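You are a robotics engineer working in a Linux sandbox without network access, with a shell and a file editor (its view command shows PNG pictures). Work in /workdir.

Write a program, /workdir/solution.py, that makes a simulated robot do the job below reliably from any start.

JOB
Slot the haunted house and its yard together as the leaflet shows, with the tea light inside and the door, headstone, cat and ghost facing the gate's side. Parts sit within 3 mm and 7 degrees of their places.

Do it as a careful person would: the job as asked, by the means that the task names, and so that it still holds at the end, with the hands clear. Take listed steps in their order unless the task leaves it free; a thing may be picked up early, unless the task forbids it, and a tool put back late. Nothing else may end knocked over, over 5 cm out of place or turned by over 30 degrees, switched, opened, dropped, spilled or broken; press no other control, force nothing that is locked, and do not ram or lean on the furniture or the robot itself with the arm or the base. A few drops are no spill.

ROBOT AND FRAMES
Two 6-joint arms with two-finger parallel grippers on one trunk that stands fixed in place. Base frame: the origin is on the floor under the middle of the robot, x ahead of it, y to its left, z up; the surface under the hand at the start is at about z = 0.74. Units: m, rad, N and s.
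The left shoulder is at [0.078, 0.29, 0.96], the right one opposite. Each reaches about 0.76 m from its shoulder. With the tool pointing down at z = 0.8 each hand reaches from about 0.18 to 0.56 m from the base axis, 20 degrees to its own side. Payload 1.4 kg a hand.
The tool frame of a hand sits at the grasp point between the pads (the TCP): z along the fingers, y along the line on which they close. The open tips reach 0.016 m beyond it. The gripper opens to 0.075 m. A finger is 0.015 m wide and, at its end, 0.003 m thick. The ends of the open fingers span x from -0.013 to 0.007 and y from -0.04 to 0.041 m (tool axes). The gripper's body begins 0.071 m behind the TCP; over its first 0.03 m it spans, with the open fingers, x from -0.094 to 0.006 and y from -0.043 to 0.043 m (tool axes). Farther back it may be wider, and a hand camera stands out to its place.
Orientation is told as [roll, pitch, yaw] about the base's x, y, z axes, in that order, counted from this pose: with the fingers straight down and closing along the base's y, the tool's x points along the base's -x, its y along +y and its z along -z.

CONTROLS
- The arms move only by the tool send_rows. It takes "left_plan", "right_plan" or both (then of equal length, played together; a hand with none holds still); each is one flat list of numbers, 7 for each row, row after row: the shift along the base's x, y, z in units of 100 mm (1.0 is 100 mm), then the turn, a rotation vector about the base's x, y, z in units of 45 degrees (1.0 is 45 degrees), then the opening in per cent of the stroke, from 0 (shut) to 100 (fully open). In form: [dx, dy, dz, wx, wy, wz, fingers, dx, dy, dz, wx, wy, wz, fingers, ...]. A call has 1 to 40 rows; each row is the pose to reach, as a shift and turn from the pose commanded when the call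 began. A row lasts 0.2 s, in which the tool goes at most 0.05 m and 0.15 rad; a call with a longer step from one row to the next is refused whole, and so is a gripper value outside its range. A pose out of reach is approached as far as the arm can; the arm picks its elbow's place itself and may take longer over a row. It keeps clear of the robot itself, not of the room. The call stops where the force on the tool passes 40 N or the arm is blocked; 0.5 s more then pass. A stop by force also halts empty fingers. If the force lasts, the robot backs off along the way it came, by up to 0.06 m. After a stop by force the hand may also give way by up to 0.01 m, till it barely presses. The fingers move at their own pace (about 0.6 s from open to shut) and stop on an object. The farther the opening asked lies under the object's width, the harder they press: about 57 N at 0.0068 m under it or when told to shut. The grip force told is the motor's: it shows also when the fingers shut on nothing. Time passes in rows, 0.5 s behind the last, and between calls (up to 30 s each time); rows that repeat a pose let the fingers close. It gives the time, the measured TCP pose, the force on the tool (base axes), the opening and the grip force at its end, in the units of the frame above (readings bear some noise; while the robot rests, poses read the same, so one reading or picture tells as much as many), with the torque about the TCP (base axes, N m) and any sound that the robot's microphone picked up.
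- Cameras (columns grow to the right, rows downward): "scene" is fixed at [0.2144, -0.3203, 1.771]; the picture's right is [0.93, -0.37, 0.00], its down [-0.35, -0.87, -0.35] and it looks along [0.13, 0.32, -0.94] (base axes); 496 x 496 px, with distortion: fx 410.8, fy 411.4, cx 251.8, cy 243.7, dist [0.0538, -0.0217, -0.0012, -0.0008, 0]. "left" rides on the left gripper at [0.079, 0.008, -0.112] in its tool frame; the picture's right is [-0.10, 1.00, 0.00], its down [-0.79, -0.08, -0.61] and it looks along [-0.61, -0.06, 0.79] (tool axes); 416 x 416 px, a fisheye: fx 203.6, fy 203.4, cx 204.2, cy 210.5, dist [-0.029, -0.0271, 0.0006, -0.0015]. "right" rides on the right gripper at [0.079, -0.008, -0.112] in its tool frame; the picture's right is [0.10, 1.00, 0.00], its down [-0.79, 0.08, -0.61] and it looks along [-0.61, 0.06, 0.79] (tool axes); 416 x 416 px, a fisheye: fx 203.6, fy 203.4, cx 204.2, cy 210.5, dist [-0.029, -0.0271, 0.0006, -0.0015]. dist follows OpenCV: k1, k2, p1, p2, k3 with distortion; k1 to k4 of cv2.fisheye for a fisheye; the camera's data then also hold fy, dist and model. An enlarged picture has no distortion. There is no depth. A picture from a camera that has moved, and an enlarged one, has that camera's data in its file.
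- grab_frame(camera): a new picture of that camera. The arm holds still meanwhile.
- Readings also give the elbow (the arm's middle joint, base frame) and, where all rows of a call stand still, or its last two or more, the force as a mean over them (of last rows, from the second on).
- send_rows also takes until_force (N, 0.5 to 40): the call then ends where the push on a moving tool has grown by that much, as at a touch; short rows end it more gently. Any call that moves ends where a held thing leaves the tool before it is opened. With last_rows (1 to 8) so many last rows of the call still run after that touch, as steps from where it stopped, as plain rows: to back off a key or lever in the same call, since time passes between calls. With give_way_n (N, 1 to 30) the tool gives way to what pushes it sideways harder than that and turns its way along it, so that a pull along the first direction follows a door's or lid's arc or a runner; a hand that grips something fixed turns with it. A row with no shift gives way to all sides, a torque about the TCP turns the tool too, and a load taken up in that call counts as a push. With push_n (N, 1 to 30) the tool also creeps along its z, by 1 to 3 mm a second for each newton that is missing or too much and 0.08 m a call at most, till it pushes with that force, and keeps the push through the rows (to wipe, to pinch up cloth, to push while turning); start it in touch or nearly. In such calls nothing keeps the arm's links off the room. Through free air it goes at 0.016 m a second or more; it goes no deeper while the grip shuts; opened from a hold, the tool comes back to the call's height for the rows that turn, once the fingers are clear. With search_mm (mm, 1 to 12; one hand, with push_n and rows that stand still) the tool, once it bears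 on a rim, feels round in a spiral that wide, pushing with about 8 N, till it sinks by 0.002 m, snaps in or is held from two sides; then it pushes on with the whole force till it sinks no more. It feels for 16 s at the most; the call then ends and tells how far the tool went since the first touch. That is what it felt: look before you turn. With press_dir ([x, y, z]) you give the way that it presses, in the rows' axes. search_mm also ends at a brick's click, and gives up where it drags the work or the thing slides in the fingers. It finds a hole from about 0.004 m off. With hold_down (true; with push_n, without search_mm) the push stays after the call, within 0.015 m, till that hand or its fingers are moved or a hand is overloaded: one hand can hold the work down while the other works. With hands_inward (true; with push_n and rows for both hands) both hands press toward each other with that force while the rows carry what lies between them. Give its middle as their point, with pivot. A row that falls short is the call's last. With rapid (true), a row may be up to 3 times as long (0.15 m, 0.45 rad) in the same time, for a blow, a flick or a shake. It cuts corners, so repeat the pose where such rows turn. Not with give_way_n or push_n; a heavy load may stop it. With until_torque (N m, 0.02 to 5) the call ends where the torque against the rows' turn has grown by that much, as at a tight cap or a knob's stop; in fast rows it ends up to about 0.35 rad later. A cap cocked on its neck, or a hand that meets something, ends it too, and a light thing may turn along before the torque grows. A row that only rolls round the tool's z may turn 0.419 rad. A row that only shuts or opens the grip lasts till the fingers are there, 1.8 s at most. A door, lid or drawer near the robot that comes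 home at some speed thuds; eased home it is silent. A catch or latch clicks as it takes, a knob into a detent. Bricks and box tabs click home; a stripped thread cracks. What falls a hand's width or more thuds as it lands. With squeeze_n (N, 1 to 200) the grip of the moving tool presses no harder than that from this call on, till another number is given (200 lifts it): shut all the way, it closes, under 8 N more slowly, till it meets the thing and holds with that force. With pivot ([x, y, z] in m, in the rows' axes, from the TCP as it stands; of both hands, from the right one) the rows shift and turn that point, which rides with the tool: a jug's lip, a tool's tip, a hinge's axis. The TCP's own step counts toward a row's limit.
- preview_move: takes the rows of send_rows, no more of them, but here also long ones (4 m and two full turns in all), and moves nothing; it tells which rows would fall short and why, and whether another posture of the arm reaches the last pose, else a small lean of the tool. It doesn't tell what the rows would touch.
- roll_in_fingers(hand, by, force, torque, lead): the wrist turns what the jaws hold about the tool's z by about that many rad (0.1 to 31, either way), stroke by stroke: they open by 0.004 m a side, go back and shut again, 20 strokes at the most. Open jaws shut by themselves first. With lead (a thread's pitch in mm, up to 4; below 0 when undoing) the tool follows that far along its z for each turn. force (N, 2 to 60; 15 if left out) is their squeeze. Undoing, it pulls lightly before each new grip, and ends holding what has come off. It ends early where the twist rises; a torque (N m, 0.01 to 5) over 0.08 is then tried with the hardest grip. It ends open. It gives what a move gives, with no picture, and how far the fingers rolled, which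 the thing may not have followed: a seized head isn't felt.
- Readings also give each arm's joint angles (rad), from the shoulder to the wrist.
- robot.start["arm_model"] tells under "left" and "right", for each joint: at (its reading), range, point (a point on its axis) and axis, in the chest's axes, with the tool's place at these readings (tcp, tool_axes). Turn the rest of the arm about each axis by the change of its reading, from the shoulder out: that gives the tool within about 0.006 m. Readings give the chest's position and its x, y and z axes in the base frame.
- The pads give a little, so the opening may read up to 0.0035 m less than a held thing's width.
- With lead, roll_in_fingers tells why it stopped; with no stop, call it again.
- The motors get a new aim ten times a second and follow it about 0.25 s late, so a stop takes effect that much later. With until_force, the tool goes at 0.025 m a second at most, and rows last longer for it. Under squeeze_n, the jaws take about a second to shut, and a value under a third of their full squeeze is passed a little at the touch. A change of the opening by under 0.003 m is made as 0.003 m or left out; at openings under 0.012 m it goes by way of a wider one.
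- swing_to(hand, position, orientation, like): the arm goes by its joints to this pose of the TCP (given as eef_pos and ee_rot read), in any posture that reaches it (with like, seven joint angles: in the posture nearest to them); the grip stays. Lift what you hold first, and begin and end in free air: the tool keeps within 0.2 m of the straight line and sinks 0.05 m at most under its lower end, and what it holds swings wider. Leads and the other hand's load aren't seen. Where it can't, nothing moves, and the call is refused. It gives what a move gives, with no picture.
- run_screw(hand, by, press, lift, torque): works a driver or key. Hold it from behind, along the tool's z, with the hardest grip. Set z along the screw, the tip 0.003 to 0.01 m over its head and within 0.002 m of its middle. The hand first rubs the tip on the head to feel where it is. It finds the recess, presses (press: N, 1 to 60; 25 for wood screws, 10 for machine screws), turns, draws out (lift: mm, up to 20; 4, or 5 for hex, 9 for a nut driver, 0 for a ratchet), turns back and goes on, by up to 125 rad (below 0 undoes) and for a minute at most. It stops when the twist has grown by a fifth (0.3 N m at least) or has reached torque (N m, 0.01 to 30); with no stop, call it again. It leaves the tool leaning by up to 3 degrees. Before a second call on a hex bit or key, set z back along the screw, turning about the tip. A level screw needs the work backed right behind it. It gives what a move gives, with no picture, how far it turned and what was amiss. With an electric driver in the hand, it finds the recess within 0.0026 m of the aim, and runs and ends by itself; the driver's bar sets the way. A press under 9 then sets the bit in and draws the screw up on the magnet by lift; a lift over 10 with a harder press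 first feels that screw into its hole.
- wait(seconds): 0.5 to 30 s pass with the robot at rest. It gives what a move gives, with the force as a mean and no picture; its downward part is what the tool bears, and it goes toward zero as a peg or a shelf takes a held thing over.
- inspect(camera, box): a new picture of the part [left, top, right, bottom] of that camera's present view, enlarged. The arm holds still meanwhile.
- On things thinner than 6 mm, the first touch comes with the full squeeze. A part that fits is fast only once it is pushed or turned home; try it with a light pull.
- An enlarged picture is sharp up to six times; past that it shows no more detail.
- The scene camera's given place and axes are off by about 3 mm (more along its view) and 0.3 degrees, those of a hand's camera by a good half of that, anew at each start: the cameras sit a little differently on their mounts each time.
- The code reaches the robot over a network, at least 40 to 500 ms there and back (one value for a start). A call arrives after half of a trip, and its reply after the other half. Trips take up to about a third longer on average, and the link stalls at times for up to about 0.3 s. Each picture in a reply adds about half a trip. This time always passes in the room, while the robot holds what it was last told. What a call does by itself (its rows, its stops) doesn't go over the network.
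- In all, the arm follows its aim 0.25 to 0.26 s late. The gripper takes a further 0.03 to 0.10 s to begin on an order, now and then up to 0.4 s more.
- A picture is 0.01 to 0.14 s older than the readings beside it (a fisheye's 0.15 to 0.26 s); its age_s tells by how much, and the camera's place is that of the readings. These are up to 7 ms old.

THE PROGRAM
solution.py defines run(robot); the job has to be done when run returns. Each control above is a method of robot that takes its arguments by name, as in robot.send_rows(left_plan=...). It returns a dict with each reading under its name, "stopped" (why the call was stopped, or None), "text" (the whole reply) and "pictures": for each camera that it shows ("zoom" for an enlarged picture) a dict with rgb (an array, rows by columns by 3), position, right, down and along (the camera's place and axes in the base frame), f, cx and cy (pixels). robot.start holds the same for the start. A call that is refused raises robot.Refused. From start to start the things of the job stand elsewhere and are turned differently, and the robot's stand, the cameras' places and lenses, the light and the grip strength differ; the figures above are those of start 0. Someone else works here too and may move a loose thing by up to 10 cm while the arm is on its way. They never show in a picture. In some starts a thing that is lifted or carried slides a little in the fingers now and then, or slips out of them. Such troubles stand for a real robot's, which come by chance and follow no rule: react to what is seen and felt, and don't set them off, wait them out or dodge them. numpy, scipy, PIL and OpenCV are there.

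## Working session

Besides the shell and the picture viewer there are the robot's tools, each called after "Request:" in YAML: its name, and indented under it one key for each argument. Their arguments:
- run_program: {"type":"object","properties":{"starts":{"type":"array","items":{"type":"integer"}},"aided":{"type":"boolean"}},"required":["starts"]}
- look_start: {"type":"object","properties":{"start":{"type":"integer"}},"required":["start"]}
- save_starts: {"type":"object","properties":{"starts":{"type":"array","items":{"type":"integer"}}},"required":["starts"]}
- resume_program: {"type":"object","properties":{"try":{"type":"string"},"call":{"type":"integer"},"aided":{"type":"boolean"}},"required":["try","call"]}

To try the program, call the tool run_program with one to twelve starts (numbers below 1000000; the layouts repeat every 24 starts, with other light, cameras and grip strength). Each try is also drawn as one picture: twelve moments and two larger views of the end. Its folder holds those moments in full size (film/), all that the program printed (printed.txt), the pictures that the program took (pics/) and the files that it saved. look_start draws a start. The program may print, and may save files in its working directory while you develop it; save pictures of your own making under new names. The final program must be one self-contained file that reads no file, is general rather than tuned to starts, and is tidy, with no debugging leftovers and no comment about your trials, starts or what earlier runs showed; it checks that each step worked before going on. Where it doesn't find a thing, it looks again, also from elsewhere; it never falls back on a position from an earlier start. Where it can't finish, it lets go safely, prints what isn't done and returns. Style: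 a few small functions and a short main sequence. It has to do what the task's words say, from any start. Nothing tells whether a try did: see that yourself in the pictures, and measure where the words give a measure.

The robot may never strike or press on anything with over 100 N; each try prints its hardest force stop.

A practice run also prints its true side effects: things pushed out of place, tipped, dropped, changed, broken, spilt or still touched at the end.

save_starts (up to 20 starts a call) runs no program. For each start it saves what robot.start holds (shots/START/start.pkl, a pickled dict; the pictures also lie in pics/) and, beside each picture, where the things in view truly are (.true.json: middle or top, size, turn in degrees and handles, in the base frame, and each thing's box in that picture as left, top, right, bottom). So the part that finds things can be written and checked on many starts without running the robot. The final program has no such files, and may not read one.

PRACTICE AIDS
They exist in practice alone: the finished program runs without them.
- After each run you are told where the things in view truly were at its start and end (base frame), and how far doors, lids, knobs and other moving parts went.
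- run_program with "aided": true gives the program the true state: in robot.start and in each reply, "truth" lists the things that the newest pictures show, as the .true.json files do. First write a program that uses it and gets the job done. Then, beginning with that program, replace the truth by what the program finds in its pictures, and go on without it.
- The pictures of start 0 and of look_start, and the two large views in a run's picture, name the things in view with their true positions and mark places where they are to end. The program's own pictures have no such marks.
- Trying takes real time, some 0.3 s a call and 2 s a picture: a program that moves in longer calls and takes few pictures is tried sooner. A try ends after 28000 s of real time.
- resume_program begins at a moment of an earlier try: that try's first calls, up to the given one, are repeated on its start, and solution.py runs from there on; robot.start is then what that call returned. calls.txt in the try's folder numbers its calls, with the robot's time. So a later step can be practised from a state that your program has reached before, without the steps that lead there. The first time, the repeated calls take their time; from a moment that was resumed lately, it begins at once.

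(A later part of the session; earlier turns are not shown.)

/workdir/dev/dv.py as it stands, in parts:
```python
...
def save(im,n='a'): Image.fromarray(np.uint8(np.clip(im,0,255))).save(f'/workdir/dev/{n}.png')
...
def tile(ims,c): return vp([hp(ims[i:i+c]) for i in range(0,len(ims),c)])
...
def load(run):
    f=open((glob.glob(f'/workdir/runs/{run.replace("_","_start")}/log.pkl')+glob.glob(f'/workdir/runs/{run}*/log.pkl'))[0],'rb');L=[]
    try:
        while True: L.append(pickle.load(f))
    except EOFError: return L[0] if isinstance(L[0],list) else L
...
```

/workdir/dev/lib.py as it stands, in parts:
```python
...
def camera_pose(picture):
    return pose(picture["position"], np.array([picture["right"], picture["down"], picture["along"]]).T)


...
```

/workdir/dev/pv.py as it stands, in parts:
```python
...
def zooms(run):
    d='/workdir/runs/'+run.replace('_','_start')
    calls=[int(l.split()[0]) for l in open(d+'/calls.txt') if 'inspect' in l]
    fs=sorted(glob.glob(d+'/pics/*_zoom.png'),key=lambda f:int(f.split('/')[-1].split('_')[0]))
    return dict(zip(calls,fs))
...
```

View /workdir/runs/028_start51/film.png

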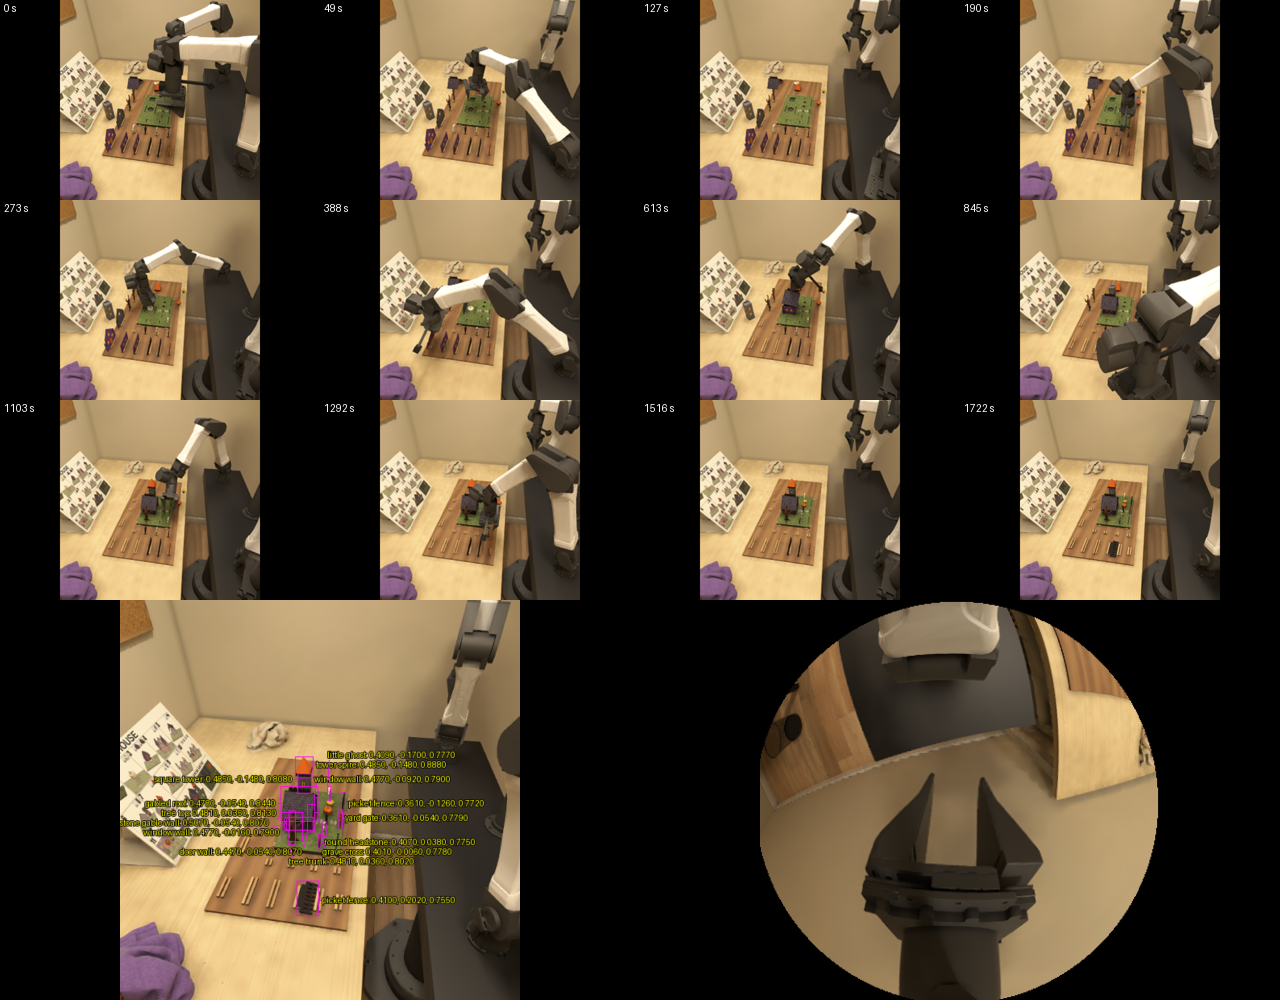

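View /workdir/runs/028_start50/film.png

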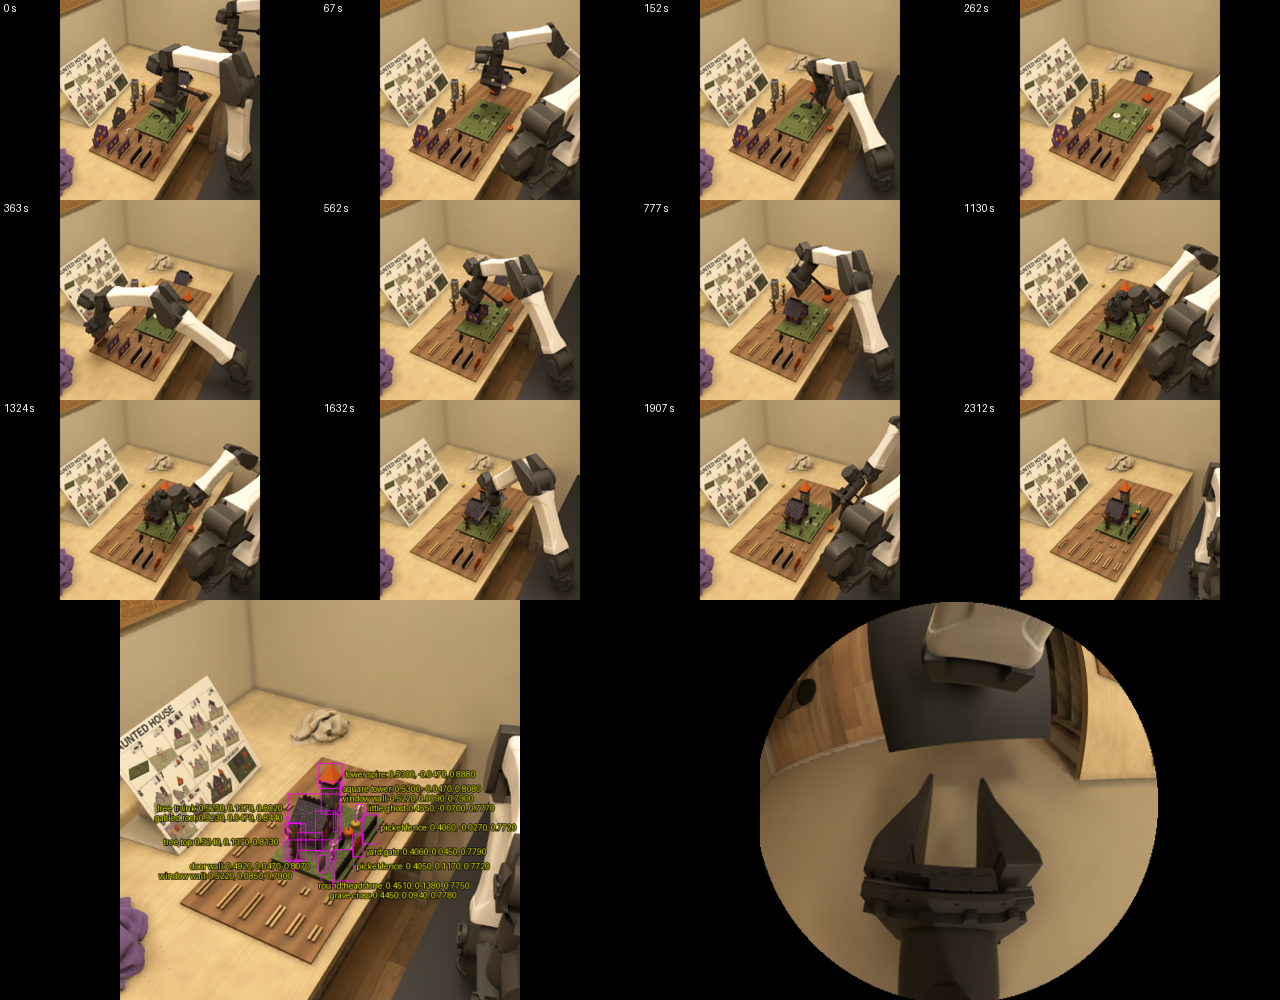

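```bash
cd /workdir; cp solution.py dev/solution_028.py; tail -45 runs/028_start51/calls.txt | cut -c1-200; ls runs/028_start51 runs/028_start51/film; ls runs/028_start51/pics | tail -30; cat dev/pv.py
```

```text
519 1588.9 s send_rows
520 1592.2 s send_rows
521 1595.5 s send_rows
522 1598.7 s send_rows
523 1600.8 s send_rows
524 1609.0 s send_rows
525 1609.3 s inspect
526 1613.1 s send_rows
527 1613.4 s inspect
528 1616.5 s send_rows
529 1619.5 s send_rows
530 1624.0 s send_rows
531 1628.3 s send_rows
532 1632.1 s send_rows
533 1634.0 s send_rows
534 1634.4 s inspect
535 1636.2 s send_rows
536 1639.5 s send_rows
537 1639.8 s inspect
538 1647.5 s send_rows
539 1647.8 s inspect
540 1650.2 s send_rows
541 1653.4 s send_rows
542 1656.7 s send_rows
543 1659.8 s send_rows
544 1661.8 s send_rows
545 1665.5 s send_rows
546 1666.9 s send_rows
547 1670.2 s send_rows
548 1679.4 s send_rows
549 1680.4 s send_rows
550 1683.1 s send_rows
551 1685.7 s send_rows
552 1686.1 s inspect
553 1686.7 s inspect
554 1690.4 s send_rows
555 1699.5 s send_rows
556 1703.8 s send_rows
557 1704.2 s inspect
558 1704.8 s inspect
559 1705.8 s inspect
560 1716.0 s send_rows
561 1718.1 s send_rows
562 1720.7 s send_rows
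563 1722.0 s send_rows
runs/028_start51:
calls.txt
film
film.png
pics
printed.txt
solution.py

runs/028_start51/film:
00_0s.png
01_49s.png
02_127s.png
03_190s.png
04_273s.png
05_388s.png
06_613s.png
07_845s.png
08_1103s.png
09_1292s.png
10_1516s.png
11_1722s.png
559_zoom.json
559_zoom.png
561_zoom.json
561_zoom.png
568_zoom.json
568_zoom.png
571_zoom.json
571_zoom.png
573_zoom.json
573_zoom.png
581_zoom.json
581_zoom.png
583_zoom.json
583_zoom.png
590_zoom.json
590_zoom.png
593_zoom.json
593_zoom.png
595_zoom.json
595_zoom.png
609_zoom.json
609_zoom.png
610_zoom.json
610_zoom.png
614_zoom.json
614_zoom.png
615_zoom.json
615_zoom.png
616_zoom.json
616_zoom.png
import sys;from dv import *
def zooms(run):
    d='/workdir/runs/'+run.replace('_','_start')
    calls=[int(l.split()[0]) for l in open(d+'/calls.txt') if 'inspect' in l]
    fs=sorted(glob.glob(d+'/pics/*_zoom.png'),key=lambda f:int(f.split('/')[-1].split('_')[0]))
    return dict(zip(calls,fs))
if __name__=='__main__':
    Zs=zooms(sys.argv[1]);ims=[];n=len(sys.argv)-2;c=4 if n>9 else 3 if n>4 else 2
    for k in sys.argv[2:]:
        im=np.array(Image.open(Zs[int(k)]).convert('RGB').resize((1240//c,)*2));cv2.putText(im,k,(4,14),0,.5,(255,255,255),1);ims.append(im)
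    save(tile(ims,c))
```

```bash
cd /workdir/dev; cat src/f_find.py src/e_world.py
```

```text
# ---------------------------------------------------------------- finding loose parts

GROUND = np.dstack(np.meshgrid(np.arange(-0.176, 0.36, 0.002), np.arange(-0.6, 0.6, 0.002), [0.0], indexing="ij"))
LOOKOUTS = [(-80, -240, 0), (-90, 0, 0), (130, -260, 0), (40, -400, 0), (200, -40, 0), (-40, 220, 0), (180, 200, 0)]
GROUND_TONES = np.array([(0.2, 0.23, 0.28), (0.355, 0.155, 0.07), (0, 0, 0)])  # of table, board and plate


def storey(points):
    """0 over the table, 1 over the board and 2 over the plate."""
    x, y = points[..., 0] / MM, points[..., 1] / MM
    return ((abs(x - 35) < 165) & (abs(y) < 330)).astype(int) + ((abs(x) < 90) & (abs(y) < 130))


def ground_height(points):
    return np.array([TABLE, 0, TOP * MM])[storey(points)]


def tones(rgb):
    """Redness, blueness and brightness, as logarithms."""
    red, green, blue = np.moveaxis(np.log(rgb + 8), -1, 0)
    return np.stack([red - green, blue - green, (red + green + blue) / 3], -1)


def colour_cast(view):
    """What the camera and the light add to every tone, judged by the ground."""
    points = GROUND[12:-20:5, ::5].reshape(-1, 3)
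    points = points[view.holds(points)]
    for solid, T, margin in view.screens:
        points = points[~solid.hides(apply(inv(T), view.camera[:3, 3]), apply(inv(T), points), margin)]
    return np.median(tones(view.colours(view.project(points)[None])[0]) - GROUND_TONES[storey(points)], 0)


def hidden(work, view, part):
    """The pixels that are taken by other parts or by the robot."""
    return view.silhouette([body[:2] for body in view.screens] + work.bodies(part) if view.screens else work.screens(part))


def resemblance(view, cast, part):
    """How much each pixel looks like the part, and unlike the ground."""
    shades = tones(view.rgb) - cast

    def like(tone, leeway):
        return 1 / (1 + (((shades - np.float32(tone)) ** 2) @ np.float32(leeway) ** -2 / 2.5) ** 2)

    ground = np.max([like(tone, (0.04, 0.06, 0.35)) for tone in GROUND_TONES], 0)
    return np.float32(like(part.tone, (0.13, 0.2, 0.55)) * (1 - ground))


def blobs(view, like, part):
    """Places where something of the part's colour and size may lie, the likeliest first."""
    ground = GROUND + Z * np.sort(part.solid.reach)[0]
    like = cv2.remap(like, np.float32(view.project(ground)), None, cv2.INTER_LINEAR)
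    nearness = np.clip((0.33 - ground[..., 0]) / 0.12, 0.15, 1)  # the leaflet stands behind, and has every colour
    size = max(np.sort(part.solid.reach)[:2].mean() / 0.002 * 0.7, 4)
    match = (cv2.GaussianBlur(like, (0, 0), size) - cv2.GaussianBlur(like, (0, 0), 2.5 * size)) * nearness
    for _ in range(5):
        best = np.unravel_index(match.argmax(), match.shape)
        if match[best] > 0.04:
            yield ground[best]
        cv2.circle(match, (int(best[1]), int(best[0])), int(part.solid.radius / 0.003) + 5, 0, -1)


def slid(T, middle, eye, ray, lift):
    """The pose shifted so that a point of it lies on this ray from the eye, higher by lift."""
    return pose(eye + ray * (middle[2] + lift - eye[2]) / ray[2] - middle) @ T


def guesses(view, like, part, place):
    """Each way of resting and each heading, shifted to where its outline covers most of the part's colour."""
    eye = view.camera[:3, 3]
    scale = min(1, 16 * np.linalg.norm(place - eye) / view.focal / part.solid.radius)
    gain = np.pad(cv2.resize(like - 0.3, (round(view.size * scale),) * 2, interpolation=cv2.INTER_AREA), 14, "edge")
    for tilt in part.tilts:
        for heading in np.arange(0, 360 if tilt else 360 / part.alike, 30 if part.alike == 12 else 15):
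            T = pose(place * [1, 1, 0], Z * heading * DEG) @ part.solid.resting(Y * tilt * DEG)
            _, score, _, shift = cv2.minMaxLoc(cv2.matchTemplate(gain, view.silhouette([(part.solid, T)], scale), cv2.TM_CCORR))
            middle = apply(T, part.solid.middle)
            ray = view.rays(view.project(middle[None]) + (np.array(shift) - 14) / scale)[0]
            for height in (TABLE, 0, TOP * MM):
                U = slid(T, middle, eye, ray, height)
                below = ground_height(apply(U, part.solid.middle) + np.array(box((-4, 4), (-4, 4), (0,))) * MM)
                if height in below:
                    yield score, U


def resting_doubt(part, T, size=1.0):
    """How far a part that seems to rest so may be off: little in height and tilt where it stands on level ground."""
    corners = part.outline(T)
    feet = corners[corners[:, 2] < corners[:, 2].min() + 2 * MM]
    level = np.ptp(storey(feet[:, None] + np.array(box((-5, 5), (-5, 5), (0,))) * MM)) == 0
    if level and part.solid is TOWER and abs(T[2, 2]) < 0.05:
        return spread((4 * size, 4 * size, 0.6), (0.6, 0.6, 8 * size))
    if T[2, 2] < 0.9 or not (level or part.solid is not ROOF):
        return spread((4, 4, 4), (7, 7, 10)) * size ** 2
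    return spread((4 * size, 4 * size, 0.6 if level else 4 * size), (0.4, 0.4, 8 * size if part.alike < 12 else 0.3))


def see_either_way(work, view, part, T, doubt):
    """Like Work.see, but tries the tower end for end too, since it looks much the same so."""
    seen, found = work.see(view, part, T, doubt)
    if part.solid is TOWER and found > 0.3:
        reverse = seen @ about(Z * 59 * MM, Y * np.pi)
        reverse, found_reverse = work.see(view, part, reverse, resting_doubt(part, reverse))
        if found_reverse > found + 0.1:
            return reverse, found_reverse
    return seen, found


def lit_panes(view, cast, T):
    """The share of the tower's panes that show yellow where they should."""
    spots = np.array(box((18.1,), (-2.5, 2.5), (44, 46.5, 84, 86.5))) * MM
    shares = [0]
    for U in [T @ pose(turn=Z * k * np.pi / 2) for k in range(4)]:
        points = apply(U, spots)
        if U[:3, 0] @ unit(view.camera[:3, 3] - points[0]) > 0.25:
            shares.append(np.mean(tones(view.colours(view.project(points)[None])[0])[:, 1] - cast[1] < 0.1))
    return max(shares)


def identify(work, view, cast, part, place):
    """The part's best pose near a place in this picture, as (score, pose)."""
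    like, covered = resemblance(view, cast, part), hidden(work, view, part)
    options = sorted(guesses(view, np.where(covered > 0, np.minimum(like, 0.3), like), part, place), key=lambda o: -o[0])
    nudges = motions_of(np.array(list(itertools.product(*[(-2 * MM, 0, 2 * MM)] * 2, *[(0,)] * 4))), place)

    def edge_score(T):
        edges = Edges(view, [(part.solid, T)])
        return edges.scores(nudges, 6).max() / (len(edges.points) + 10) if len(edges.points) > 5 else -1

    options = sorted([T for score, T in options[:40] if score > 0.6 * options[0][0]], key=edge_score, reverse=True)
    options = options[:4] + [T for T in options[4:] if T[2, 2] > 0.9][:1] + [part.pose] * (part.pose is not None)
    best = (0, None)
    for T in options:
        T, found = see_either_way(work, view, part, T, resting_doubt(part, T))
        if part.solid is TOWER:
            found *= min(1, 0.6 + lit_panes(view, cast, T))
        mask = view.silhouette([(part.solid, T)])
        shown = (like * mask * (1 - covered)).sum() / (mask.sum() + 1)
        best = max(best, (found * min(1, shown / 0.25) * (1 if T[2, 2] > 0.9 else 0.93), T), key=lambda b: b[0])
    return best


def spot(work, part, overview, look):
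    """Seeks the part in an overview and in closer pictures, which look(points) takes. Returns whether it was found."""
    cast, best = colour_cast(overview), (0, None)
    covered = cv2.dilate(hidden(work, overview, part), np.ones((3, 3)))
    expected = [] if part.pose is None else [part.middle(part.pose)]
    for place in [*expected, *blobs(overview, resemblance(overview, cast, part) * (1 - covered), part)]:
        view = look(place + np.array(box(*[(-1, 1)] * 2, (0,))) * (part.solid.radius + 0.02))
        result = identify(work, view, cast, part, place)
        trace("spot", view, part=part.name, T=result[1], score=result[0], at=place / MM)
        best = max(best, result, key=lambda b: b[0])
        if best[0] > 0.66:
            break
    if best[0] > 0.52:
        part.pose, part.slot = best[1], None
    return best[0] > 0.52


def spot_with(work, arm, part, place):
    """Seeks the part about a place with a hand's camera."""
    overview = work.locate(arm, place[None], 125)
    trace("wide", overview)
    part.examined = spot(work, part, overview, lambda points: arm.picture(points, 36))
    return part.examined


def examine(work, part):
    """Looks from near at a part that was seen from afar, and from another side if need be."""
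    for arm in work.sides(part, part.pose):
        if part.slot is not None:
            seen, found = work.see_racked(work.locate(arm, part.outline(part.slot)), part)
            trace("rack", None, part=part.name, found=found, d=gap(seen, part.slot))
            if found > 0.5:
                part.pose, part.examined = seen, True
        if part.examined or spot_with(work, arm, part, part.middle(part.pose)):
            return
    part.pose = None
    raise Trouble(f"the {part.name} is not where it seemed to be")


def spot_from_afar(work, parts):
    """Seeks parts with the scene camera, the largest first."""
    work.stand_aside()
    overview = work.scene(np.array(box((-0.17, 0.3), (-0.5, 0.36), (0,))))
    trace("overview", overview)
    for part in sorted(parts, key=lambda part: -part.solid.radius):
        spot(work, part, overview, work.scene)


def search_with_hands(work, parts):
    """Seeks the parts that are still missing with the hands' cameras, from above one place after another."""
    for place in np.array(LOOKOUTS) * MM:
        for part in [part for part in parts if part.pose is None]:
            for arm, q, _ in itertools.islice(work.viewpoints(part, pose(place), np.array([0.4, 0, -0.9]), (0.3, 0.35)), 1):
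                work.travel(arm, q)
                spot_with(work, arm, part, place)


# ---------------------------------------------------------------- the work as it stands

TABLE = -8 * MM
LEAFLET = [(x, y, z) for y in (-300, 300) for x, z in ((325, -8), (600, -8), (600, 300), (480, 300))]
ROOM = Solid([box((-200, 600), (-800, 800), (-40, -8)), LEAFLET], 1000)


def clearance(bodies, obstacles, enough):
    """The least distance between two lists of bodies (roughly), counted up to enough."""
    least = enough
    for solid, T in bodies:
        centre = apply(T, solid.middle)
        for other, U in obstacles:
            if np.linalg.norm(centre - apply(U, other.middle)) < solid.radius + other.radius + least:
                M = inv(U) @ T
                least = min(least, other.nearest(apply(M, solid.points), least))
                if other.radius < 0.2:
                    least = min(least, solid.nearest(apply(inv(M), other.points), least))
    return least


class Work:
    """The robot, its cameras and what is known of every part."""

    def __init__(self, robot):
        self.robot = robot
        self.arms = [Arm(robot, "left"), Arm(robot, "right")]
        self.lens = robot.start["pictures"]["scene"]
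        self.camera = camera_pose(self.lens)
        self.parts = make_kit()

    def bodies(self, *but):
        """The parts that stand or lie somewhere."""
        but = [*but, *[arm.part for arm in self.arms]]
        return [(part.solid, part.pose) for part in self.parts if part.pose is not None and part not in but]

    def screens(self, *but):
        """What may stand between a camera and a part: other parts, and the robot where it is parked."""
        parked = [body for arm in self.arms if arm.parked()
                  for body in (*arm.bodies(arm.aim, arm.opening), (UPPER_ARM, arm.frames(arm.aim)[1]))]
        return [*self.bodies(*but), *parked, (PLATFORM, self.arms[0].stand)]

    def obstacles(self, part=None, at_its_turn=False):
        """Everything but this part that an arm may hit: now, or once the parts before it are fitted."""
        fitted = self.parts[:self.parts.index(part)] if at_its_turn else []
        stand = self.arms[0].stand
        return [*self.bodies(part, *fitted), *[(other.solid, other.place) for other in fitted],
                (JIG, np.eye(4)), (ROOM, np.eye(4)), (PLATFORM, stand), (WALLS, stand)]

    def swing_aside(self, arm):
        """Folds the arm and turns it to the robot's side, out of the scene camera's way."""
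        folded, aside = np.r_[arm.aim[0], REST[1:]], np.r_[-1.85, REST[1:]]
        if not arm.play(arm.between(arm.aim, folded, 0.04) + arm.between(folded, aside, 0.04)):
            raise Trouble("the arm was stopped on its way")

    def stand_aside(self):
        for arm in self.arms:
            if not arm.parked():
                self.travel(arm, REST, settle=False)
        for arm in self.arms:
            self.swing_aside(arm)

    def scene(self, points):
        return View(enlarge(self.robot, "scene", self.lens, self.camera, points, 45), self.camera)

    def find_board(self):
        """Finds the green plate with the scene camera, and makes its frame the frame of all that follows."""
        view = self.scene(np.array(box((0.15, 0.7), (-0.3, 0.3), (0.76,))))
        xs, ys = np.meshgrid(np.arange(0.1, 0.8, 0.002), np.arange(-0.45, 0.45, 0.002), indexing="ij")
        ground = np.dstack([xs, ys, np.full_like(xs, 0.74 - TABLE + TOP * MM)])
        red, green, _ = np.log(view.colours(view.project(ground)) + 8).transpose(2, 0, 1)
        best = (-np.inf,)
        for turn in np.arange(-44, 45, 2):
            plate, around = (cv2.fillConvexPoly(np.zeros((181, 181), np.float32), np.int32(
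                cv2.boxPoints(((90, 90), size, float(-turn)))), 1) for size in ((130, 90), (160, 120)))
            match = cv2.filter2D(green - red, -1, plate / plate.sum() - (around - plate) / (around - plate).sum())
            best = max(best, (match.max(), turn, match.argmax()))
        board = pose(ground.reshape(-1, 3)[best[2]] - Z * TOP * MM, Z * best[1] * DEG)
        doubt = spread((6, 6, 8), (0.4, 0.4, 2))
        for _ in range(2):
            view = self.scene(apply(board, np.array(box((-0.14, 0.2), (-0.2, 0.34), (0,)))))
            racked = [(solid, board @ T, MM) for solid, T in self.bodies()]
            step, _, found = fit([Edges(view, [(JIG, board)], racked)], board[:3, 3], doubt)
            board = moved(board, step)
            if found > 0.45:
                break
        else:
            raise Trouble("the board is not to be seen")
        self.camera = inv(board) @ self.camera
        for arm in self.arms:
            arm.stand = inv(pose(board[:3, 3], Z * np.arctan2(board[1, 0], board[0, 0])))
            arm.tool, arm.doubt = arm.expected(arm.read, True)

    def locate(self, arm, points, least=80):
        """Takes a picture of these points with the arm's camera, and finds the hand's pose from the jig's edges."""
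        view = arm.picture(points, least)
        others = [*view.screens, *[(*body, MM) for body in self.bodies()]]
        others += [(arm.part.solid, arm.tool @ arm.held, 2 * MM)] if arm.part else []
        pivot = arm.tool[:3, 3]
        step, told, found = fit([Edges(view, [(JIG, np.eye(4))], others)], pivot, arm.doubt * 2)
        if found > 0.45:
            motion = inv(motions_of(step[None], pivot)[0])
            arm.tool = motion @ arm.tool
            arm.learn(arm.tool, inv(told + inv(arm.doubt) * 0.01))
            arm.doubt = inv(told + inv(arm.doubt))
            view.camera, view.screens = motion @ view.camera, [(solid, motion @ T, m) for solid, T, m in view.screens]
        view.found, view.step = found, step
        return view

    def first_looks(self, arm):
        """Learns the arm's errors roughly, well above the plate."""
        for turn, height in ((0.3, 0.16), (1.2, 0.13), (0.8, 0.15)):
            options = [arm.solve(pose([x, y * arm.side, height], rot(Y * -lean) @ rot(Z * -turn * arm.side) @ DOWN), 0.05)
                       for lean in (0.2, 0.4) for x, y in ((0, 0.04), (-0.04, 0.08), (-0.08, 0.12))]
            self.travel(arm, next(q for q in options if q is not None))
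            self.locate(arm, np.array(box((-0.13, 0.1), (-0.14, 0.2), (0,))))

    def see(self, view, part, T, doubt):
        """A part's pose in a picture, given a guess and its middle's covariance, and the share of its edges found."""
        others = [*view.screens, *[(*body, 0.5 * MM) for body in self.bodies(part)], (JIG, np.eye(4), -0.5 * MM)]
        pivot = part.middle(T)
        step, _, found = fit([Edges(view, [(part.solid, T)], others)], pivot, doubt)
        return motions_of(step[None], pivot)[0] @ T, found

    def see_racked(self, view, part):
        """The same for a part in a rack or slot, where it may lean either way."""
        foot = apply(part.slot, Z * 4 * MM)
        guesses = [about(foot, Y * lean * DEG) @ part.slot for lean in (0, 6, -6)]
        fits = [self.see(view, part, T, spread((0.3, 2, 0.3), (0.2, 2.5, 0.6), pose(foot), part.middle(T))) for T in guesses]
        return max(fits, key=lambda result: result[1] - 2 * np.linalg.norm(apply(result[0], Z * 4 * MM) - foot) * 10)

    def viewpoints(self, part, T, wish=None, distances=(0.21, 0.27, 0.35)):
        """Poses from which a hand's camera sees the part well, the best first, as (arm, joint angles, direction)."""
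        target, points, options = apply(T, part.solid.middle), apply(T, part.solid.points[::9]), []
        obstacles, screens = [*self.obstacles(part), (part.solid, T)], [*self.bodies(part), (PLATFORM, self.arms[0].stand)]
        line = rot(Y * -0.3) @ Z
        for arm, heading, lean, distance in itertools.product(
                self.arms, np.arange(-120, 121, 30) * DEG, (0, 0.4, 0.8, 1.15), distances):
            R = rot(Z * heading) @ rot(Y * -lean) @ DOWN
            q = arm.solve(pose(target - R @ (arm.mount[:3, 3] + line * distance), R), 0.06)
            if q is not None:
                way, eye = R @ line, target - R @ line * distance
                cost = 6 * distance + 0.5 * arm.parked() + 0.2 * abs(q - arm.aim).max()
                cost += 2 * np.linalg.norm(way - wish) if wish is not None else 2 * abs(way[2] + 0.7)
                cost += 4 * np.any([solid.hides(apply(inv(U), eye), apply(inv(U), points), 0) for solid, U in screens], 0).mean()
                options.append((cost, arm, q, way))
        for _, arm, q, way in sorted(options, key=lambda option: option[0]):
            if clearance(arm.bodies(q, arm.opening), obstacles, 0.03) > 0.022:
                yield arm, q, way

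    def sides(self, part, T):
        """Brings a hand's camera to the best view of a part and then to one from another side; yields the arm."""
        tried = []
        for arm, q, way in self.viewpoints(part, T):
            if all(way @ other < 0.85 for other in tried):
                self.travel(arm, q)
                yield arm
                tried.append(way)
                if len(tried) == 2:
                    return

    def room(self, arm, q, opening, obstacles, enough):
        """How much room the arm and what it holds have at these joint angles."""
        bodies = arm.bodies(q, opening)
        return clearance(bodies + ([(arm.part.solid, bodies[2][1] @ arm.held)] if arm.part else []), obstacles, enough)

    def travel(self, arm, goal, opening=None, settle=True):
        """Goes through free air to these joint angles, after the other arm has made way."""
        other = self.arms[1 - self.arms.index(arm)]
        if goal is not REST and not other.parked():
            self.travel(other, REST, settle=False)
        if arm.parked():
            arm.play(arm.between(arm.aim, REST, 0.04))
        opening = arm.opening if opening is None else opening
        obstacles, width = self.obstacles(), max(opening, arm.width)
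        ends = [self.room(arm, q, width, obstacles, 0.02) for q in (arm.aim, goal)]

        def free(path, most):
            tools = np.array([arm.frames(q)[-1][:3, 3] for q in (arm.aim, *path)])
            gone = np.cumsum(np.linalg.norm(np.diff(tools, axis=0), axis=1))
            needed = np.minimum(np.minimum(ends[0] + 0.25 * gone, ends[1] + 0.25 * (gone[-1] - gone)) - 2 * MM, most)
            return all(self.room(arm, path[k], width, obstacles, 0.02) > needed[k]
                       for k in np.random.default_rng(0).permutation(len(path)))

        for most, corners in ((most, way) for most in (0.018, 0.009, 0.004, 0.001) for way in self.ways(arm, goal)):
            legs = list(zip([arm.aim, *corners], [*corners, goal]))
            if free([q for leg in legs for q in arm.between(*leg, 0.015)], most):
                path = [q for leg in legs for q in [*arm.between(*leg, min(0.042, 0.008 + 4 * most)), leg[1]]]
                if not arm.play(path + (arm.shaken([goal], fade=10) if settle else []), opening):
                    raise Trouble("the arm was stopped on its way")
                return arm.note_sag() if settle else arm.catch_up()
        raise Trouble("there is no free way")

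    @staticmethod
    def ways(arm, goal):
        """Lists of corners for a way to the goal, the simplest first."""
        def lifted(q, height):
            for share in (0, 0.3, 0.6):
                above = arm.solve(raised(arm.expected(q), height * (1 - share)), 0.02)
                if above is not None:
                    return above - [0, 2.2 * height * share, 0, 0, 0, 0]
            return q - [0, 2.2 * height, 0, 0, 0, 0]

        def exits(q):
            tool = arm.expected(q)
            outs = [arm.solve(pose(way * 0.035) @ tool, 0.02) for way in (-tool[:3, 2], X, -X, Y, -Y)]
            return [[], *[[lifted(q, height)] for height in (0.03, 0.06, 0.1, 0.14)],
                    *[[out, lifted(out, 0.08)] for out in outs if out is not None]]

        yield []
        leaving, coming = exits(arm.aim), exits(goal)
        for a, b in sorted(np.ndindex(len(leaving), len(coming)), key=sum)[1:]:
            yield leaving[a] + coming[b][::-1]
        for height, pull in itertools.product((0.03, 0.07, 0.12), (0.5, 1)):
            corners = [lifted(q, height) for q in (arm.aim, goal)]
            yield [corners[0], *[q + pull * (REST - q) * [0, 1, 1, 1, 1, 1] for q in corners], corners[1]]
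```

```bash
cd /workdir/dev; cat > u.py <<'E'
from pv import *
ims=[]
for s in (68,55,48,49,50,51,52,53,54,56,57,58):
    Zs=zooms(f'028_{s}')
    # last scene zoom
    best=None
    for k in sorted(Zs)[::-1]:
        j=json.load(open(Zs[k].replace('.png','.json')))
        if j['position'][2]>1.4: best=k;break
    im=np.array(Image.open(Zs[best]).convert('RGB').resize((420,420)));cv2.putText(im,f'{s} {best}',(4,14),0,.5,(255,255,255),1);ims.append(im)
save(tile(ims,4))
E
timeout 60 python3 u.py; cp a.png b.png; timeout 60 python3 pv.py 028_51 537 539 552 553 557 558 559
```

```text
Traceback (most recent call last):
  File "/workdir/dev/u.py", line 10, in <module>
    im=np.array(Image.open(Zs[best]).convert('RGB').resize((420,420)));cv2.putText(im,f'{s} {best}',(4,14),0,.5,(255,255,255),1);ims.append(im)
                           ~~^^^^^^
KeyError: None
```

View /workdir/dev/b.png

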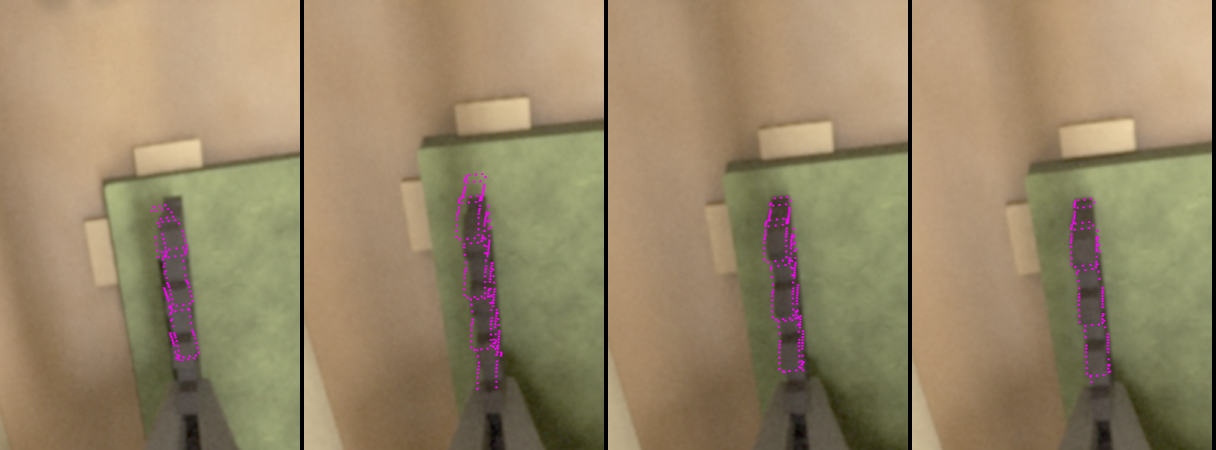

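View /workdir/dev/a.png

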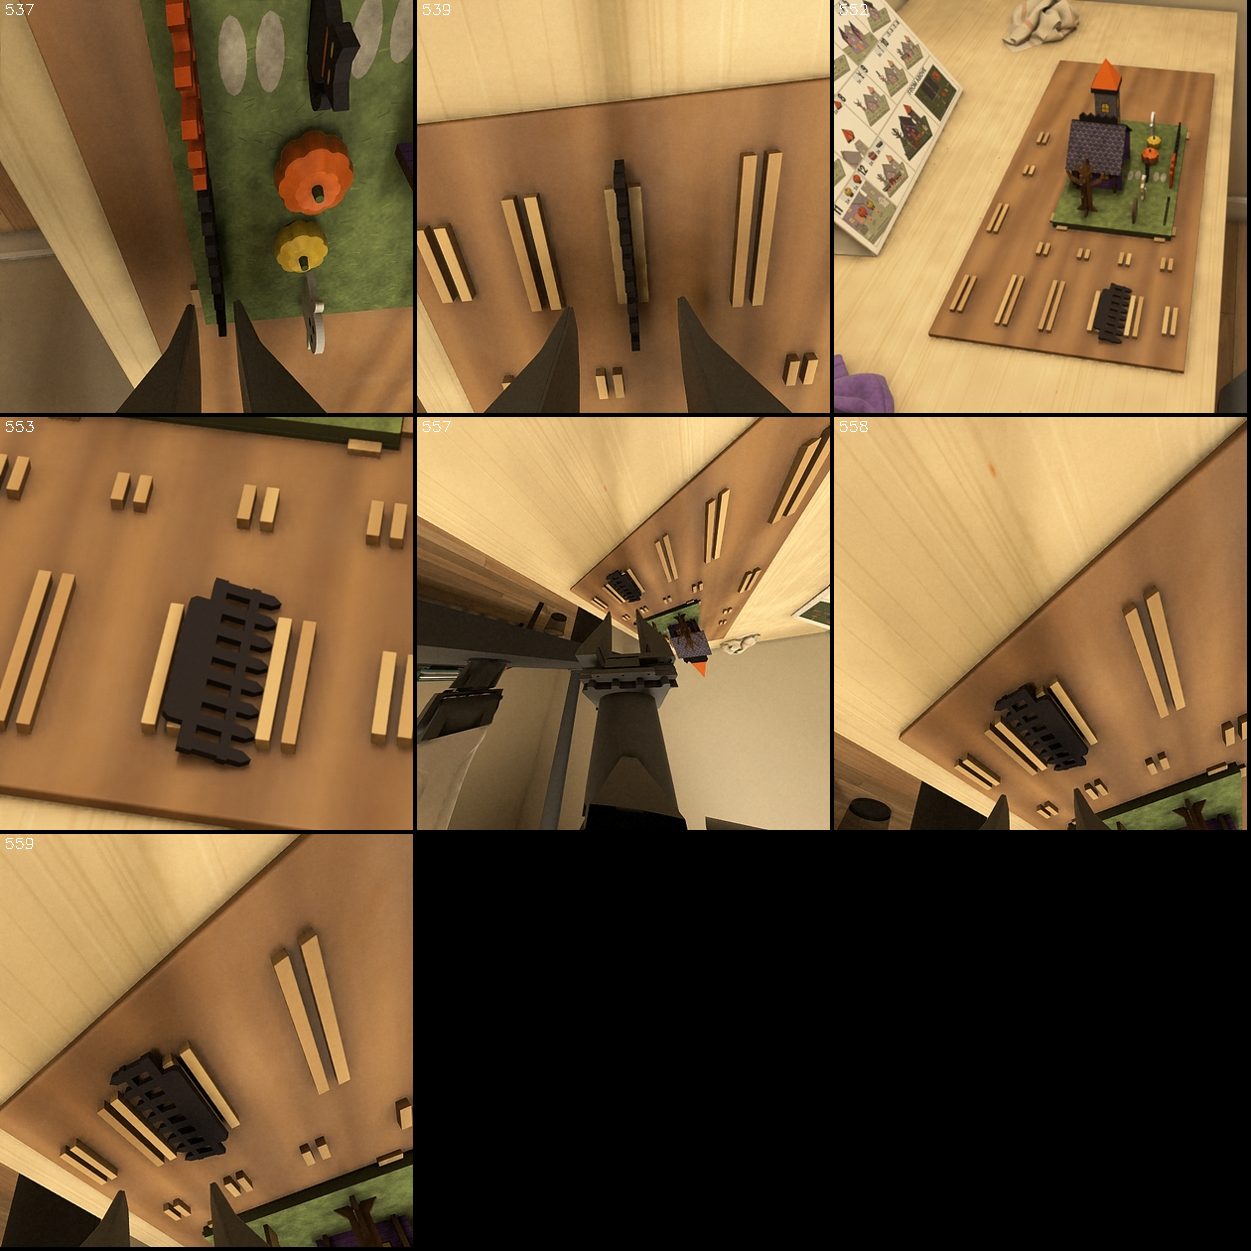

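```bash
cd /workdir/dev; cat /workdir/runs/028_start51/pics/609_zoom.json | head -c 600; echo; cat > u.py <<'E'
from pv import *
ims=[]
RUN=sys.argv[1]
for s in sys.argv[2:]:
    Zs=zooms(f'{RUN}_{s}')
    j0=json.load(open(Zs[min(Zs)].replace('.png','.json')))
    for k in sorted(Zs)[::-1]:
        j=json.load(open(Zs[k].replace('.png','.json')))
        if np.allclose(j['position'],j0['position'],atol=.01): best=k;break
    im=np.array(Image.open(Zs[best]).convert('RGB').resize((420,420)));cv2.putText(im,f'{s} {best}',(4,14),0,.5,(255,255,255),1);ims.append(im)
save(tile(ims,4))
E
timeout 60 python3 u.py 028 68 55 48 49 50 51 52 53 54 56 57 58; cp a.png b.png; grep -n "" /workdir/runs/028_start50/printed.txt | head; awk '$4=="inspect"{printf "%s:%d ",$1,$2}' /workdir/runs/028_start50/calls.txt
```

```text
{"position": [0.3053, 0.6514, 1.4382], "right": [-0.9881, -0.1536, 0.0], "down": [-0.0969, 0.6234, -0.7759], "along": [0.1192, -0.7667, -0.6309], "f": 714.4, "cx": 369.0, "cy": 156.6, "age_s": 0.052}
1:door wall: the door wall can't be taken so
2:cat: the cat is not where it was
3:cat: the cat is not where it was
4:The right arm was stopped: stopped in row 7 (right hand): the force on the tool passed its limit at 40 N (the readings are from after the stop); the commanded pose is now the measured one
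5:orange pumpkin: the hand was stopped
6:All parts are in place.
3:13 4:13 7:15 8:15 9:17 10:18 11:19 12:20 13:20 14:20 15:21 16:21 17:22 21:37 23:42 25:46 31:70 33:75 35:79 40:133 47:151 49:155 54:167 62:201 63:202 65:206 67:210 72:226 74:230 81:247 84:252 90:278 100:306 102:309 107:321 110:326 112:333 115:344 124:370 126:374 135:396 140:409 143:414 146:429 154:451 156:454 169:479 172:483 174:495 184:522 186:526 202:558 205:562 210:581 211:582 213:587 215:591 220:607 222:611 228:624 231:629 237:651 239:655 244:668 246:671 252:685 255:689 257:693 259:697 264:710 266:713 272:727 275:731 277:735 279:738 284:751 286:754 292:768 295:773 297:777 299:781 304:793 306:797 312:810 315:814 317:818 319:822 324:835 326:838 332:852 335:856 340:878 341:879 343:885 345:889 351:908 353:912 358:924 361:928 363:937 364:937 365:937 367:943 369:947 374:963 376:966 384:987 387:991 392:1014 401:1040 403:1043 408:1056 411:1060 416:1088 427:1121 429:1124 459:1182 462:1189 492:1248 495:1254 525:1313 528:1319 558:1378 561:1384 563:1388 593:1446 596:1453 626:1511 629:1516 632:1527 639:1544 641:1547 647:1562 650:1566 656:1591 658:1597 660:1602 662:1607 664:1613 671:1632 673:1635 682:1661 688:1675 694:1691 697:1695 700:1707 707:1724 709:1727 717:1748 720:1752 723:1763 730:1780 732:1783 742:1810 752:1839 755:1846 763:1868 766:1872 768:1879 769:1879 770:1880 771:1880 772:1881 778:1910 780:1914 788:1949 790:1953 795:1967 797:1971 803:1986 806:1990 812:2020 813:2020 815:2025 817:2029 823:2048 829:2064 831:2068 837:2087 839:2091 844:2103 847:2107 853:2131 860:2150 862:2153 869:2172 872:2176 874:2182 881:2203 883:2206 892:2231 895:2236 897:2243 905:2268 907:2272 914:2290 917:2295 922:2309 
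```

View /workdir/dev/b.png

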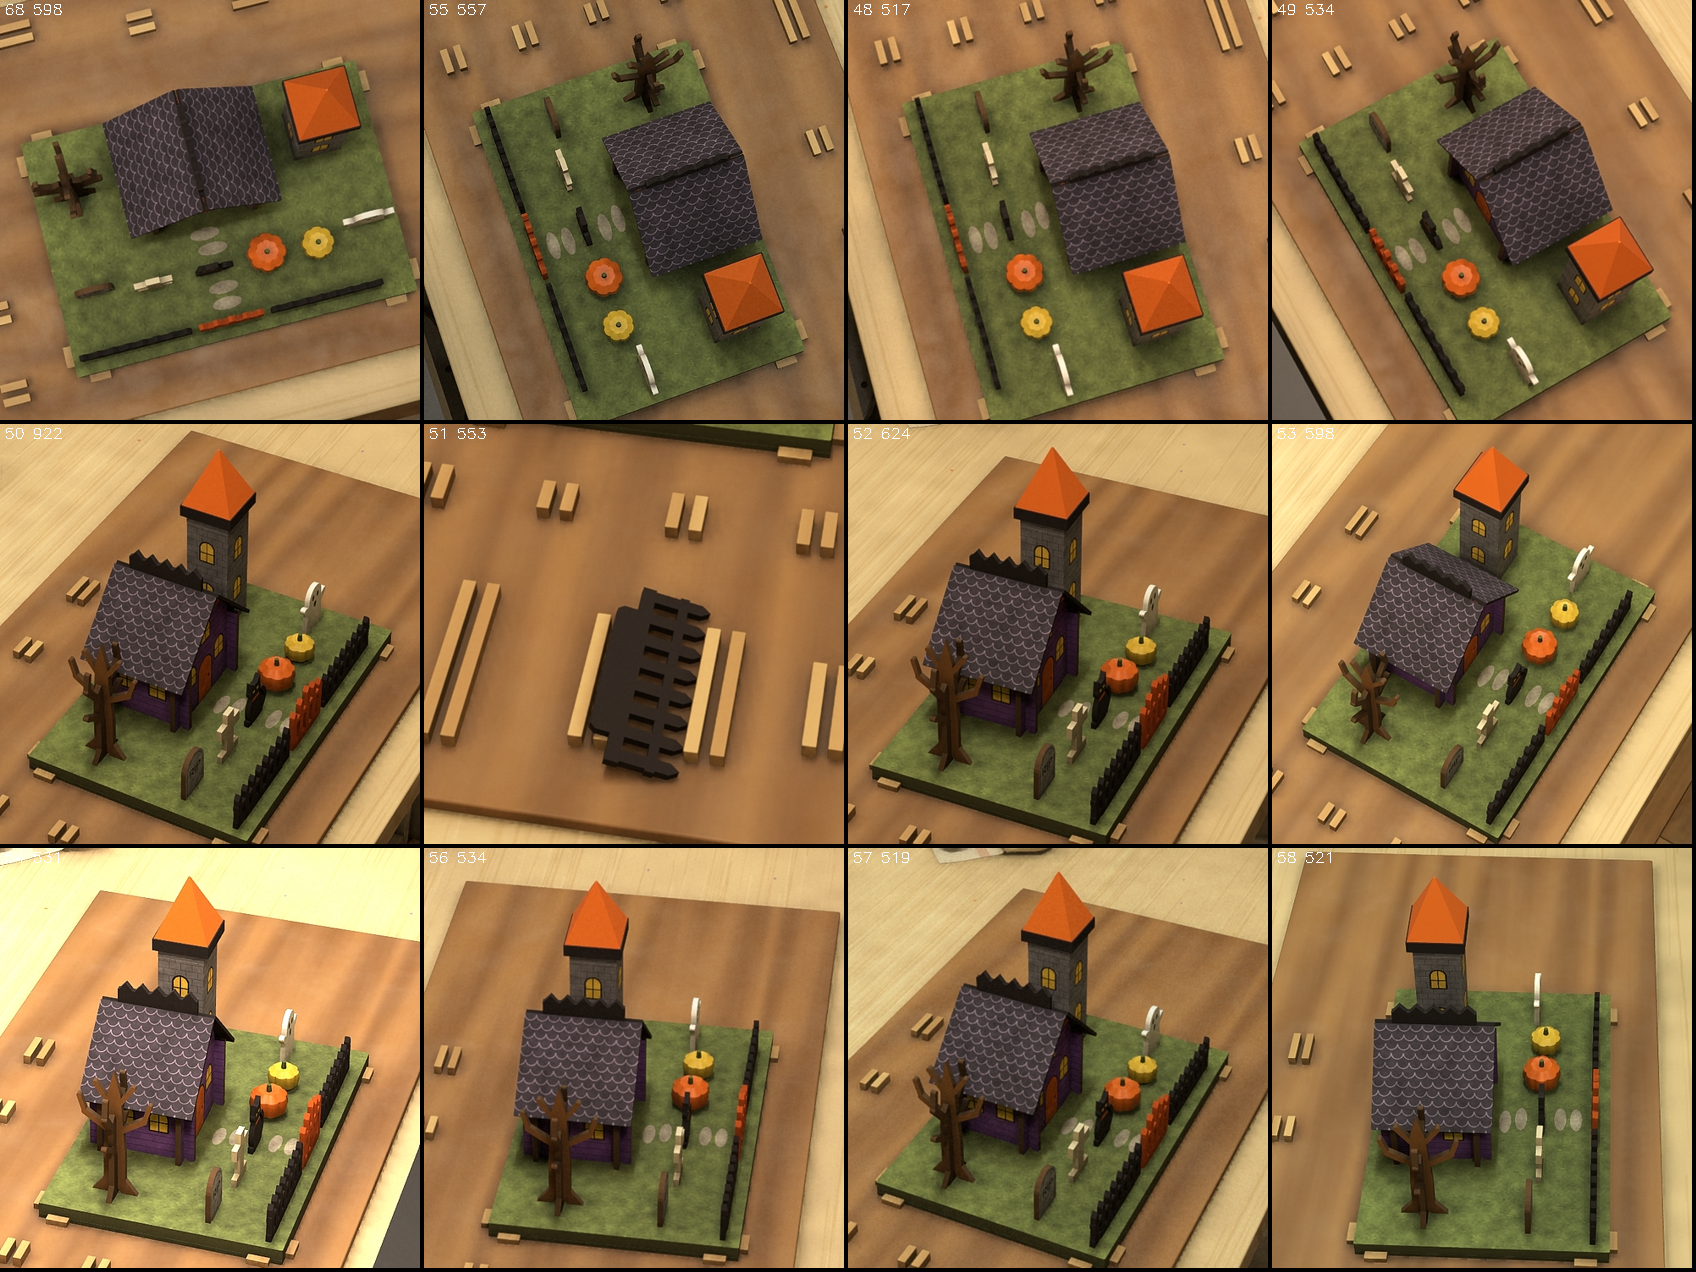

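```bash
cd /workdir/dev; timeout 60 python3 pv.py 028_50 411 416 427 429 459 462 492 626 629 632 639 641 647 650 656 658; cp a.png b.png; timeout 60 python3 pv.py 028_50 768 769 770 771 772 778 780 788 790 795 797 803 806 812 813 815; sed -n '778,796p' /workdir/runs/028_start50/calls.txt
```

```text
778 1910.9 s inspect
779 1914.5 s send_rows
780 1914.5 s inspect
781 1916.4 s send_rows
782 1918.6 s send_rows
783 1933.7 s send_rows
784 1934.8 s send_rows
785 1935.6 s send_rows
786 1944.5 s send_rows
787 1949.4 s send_rows
788 1949.5 s inspect
789 1953.0 s send_rows
790 1953.0 s inspect
791 1956.7 s send_rows
792 1960.7 s send_rows
793 1962.4 s send_rows
794 1967.8 s send_rows
795 1967.8 s inspect
796 1971.3 s send_rows
```

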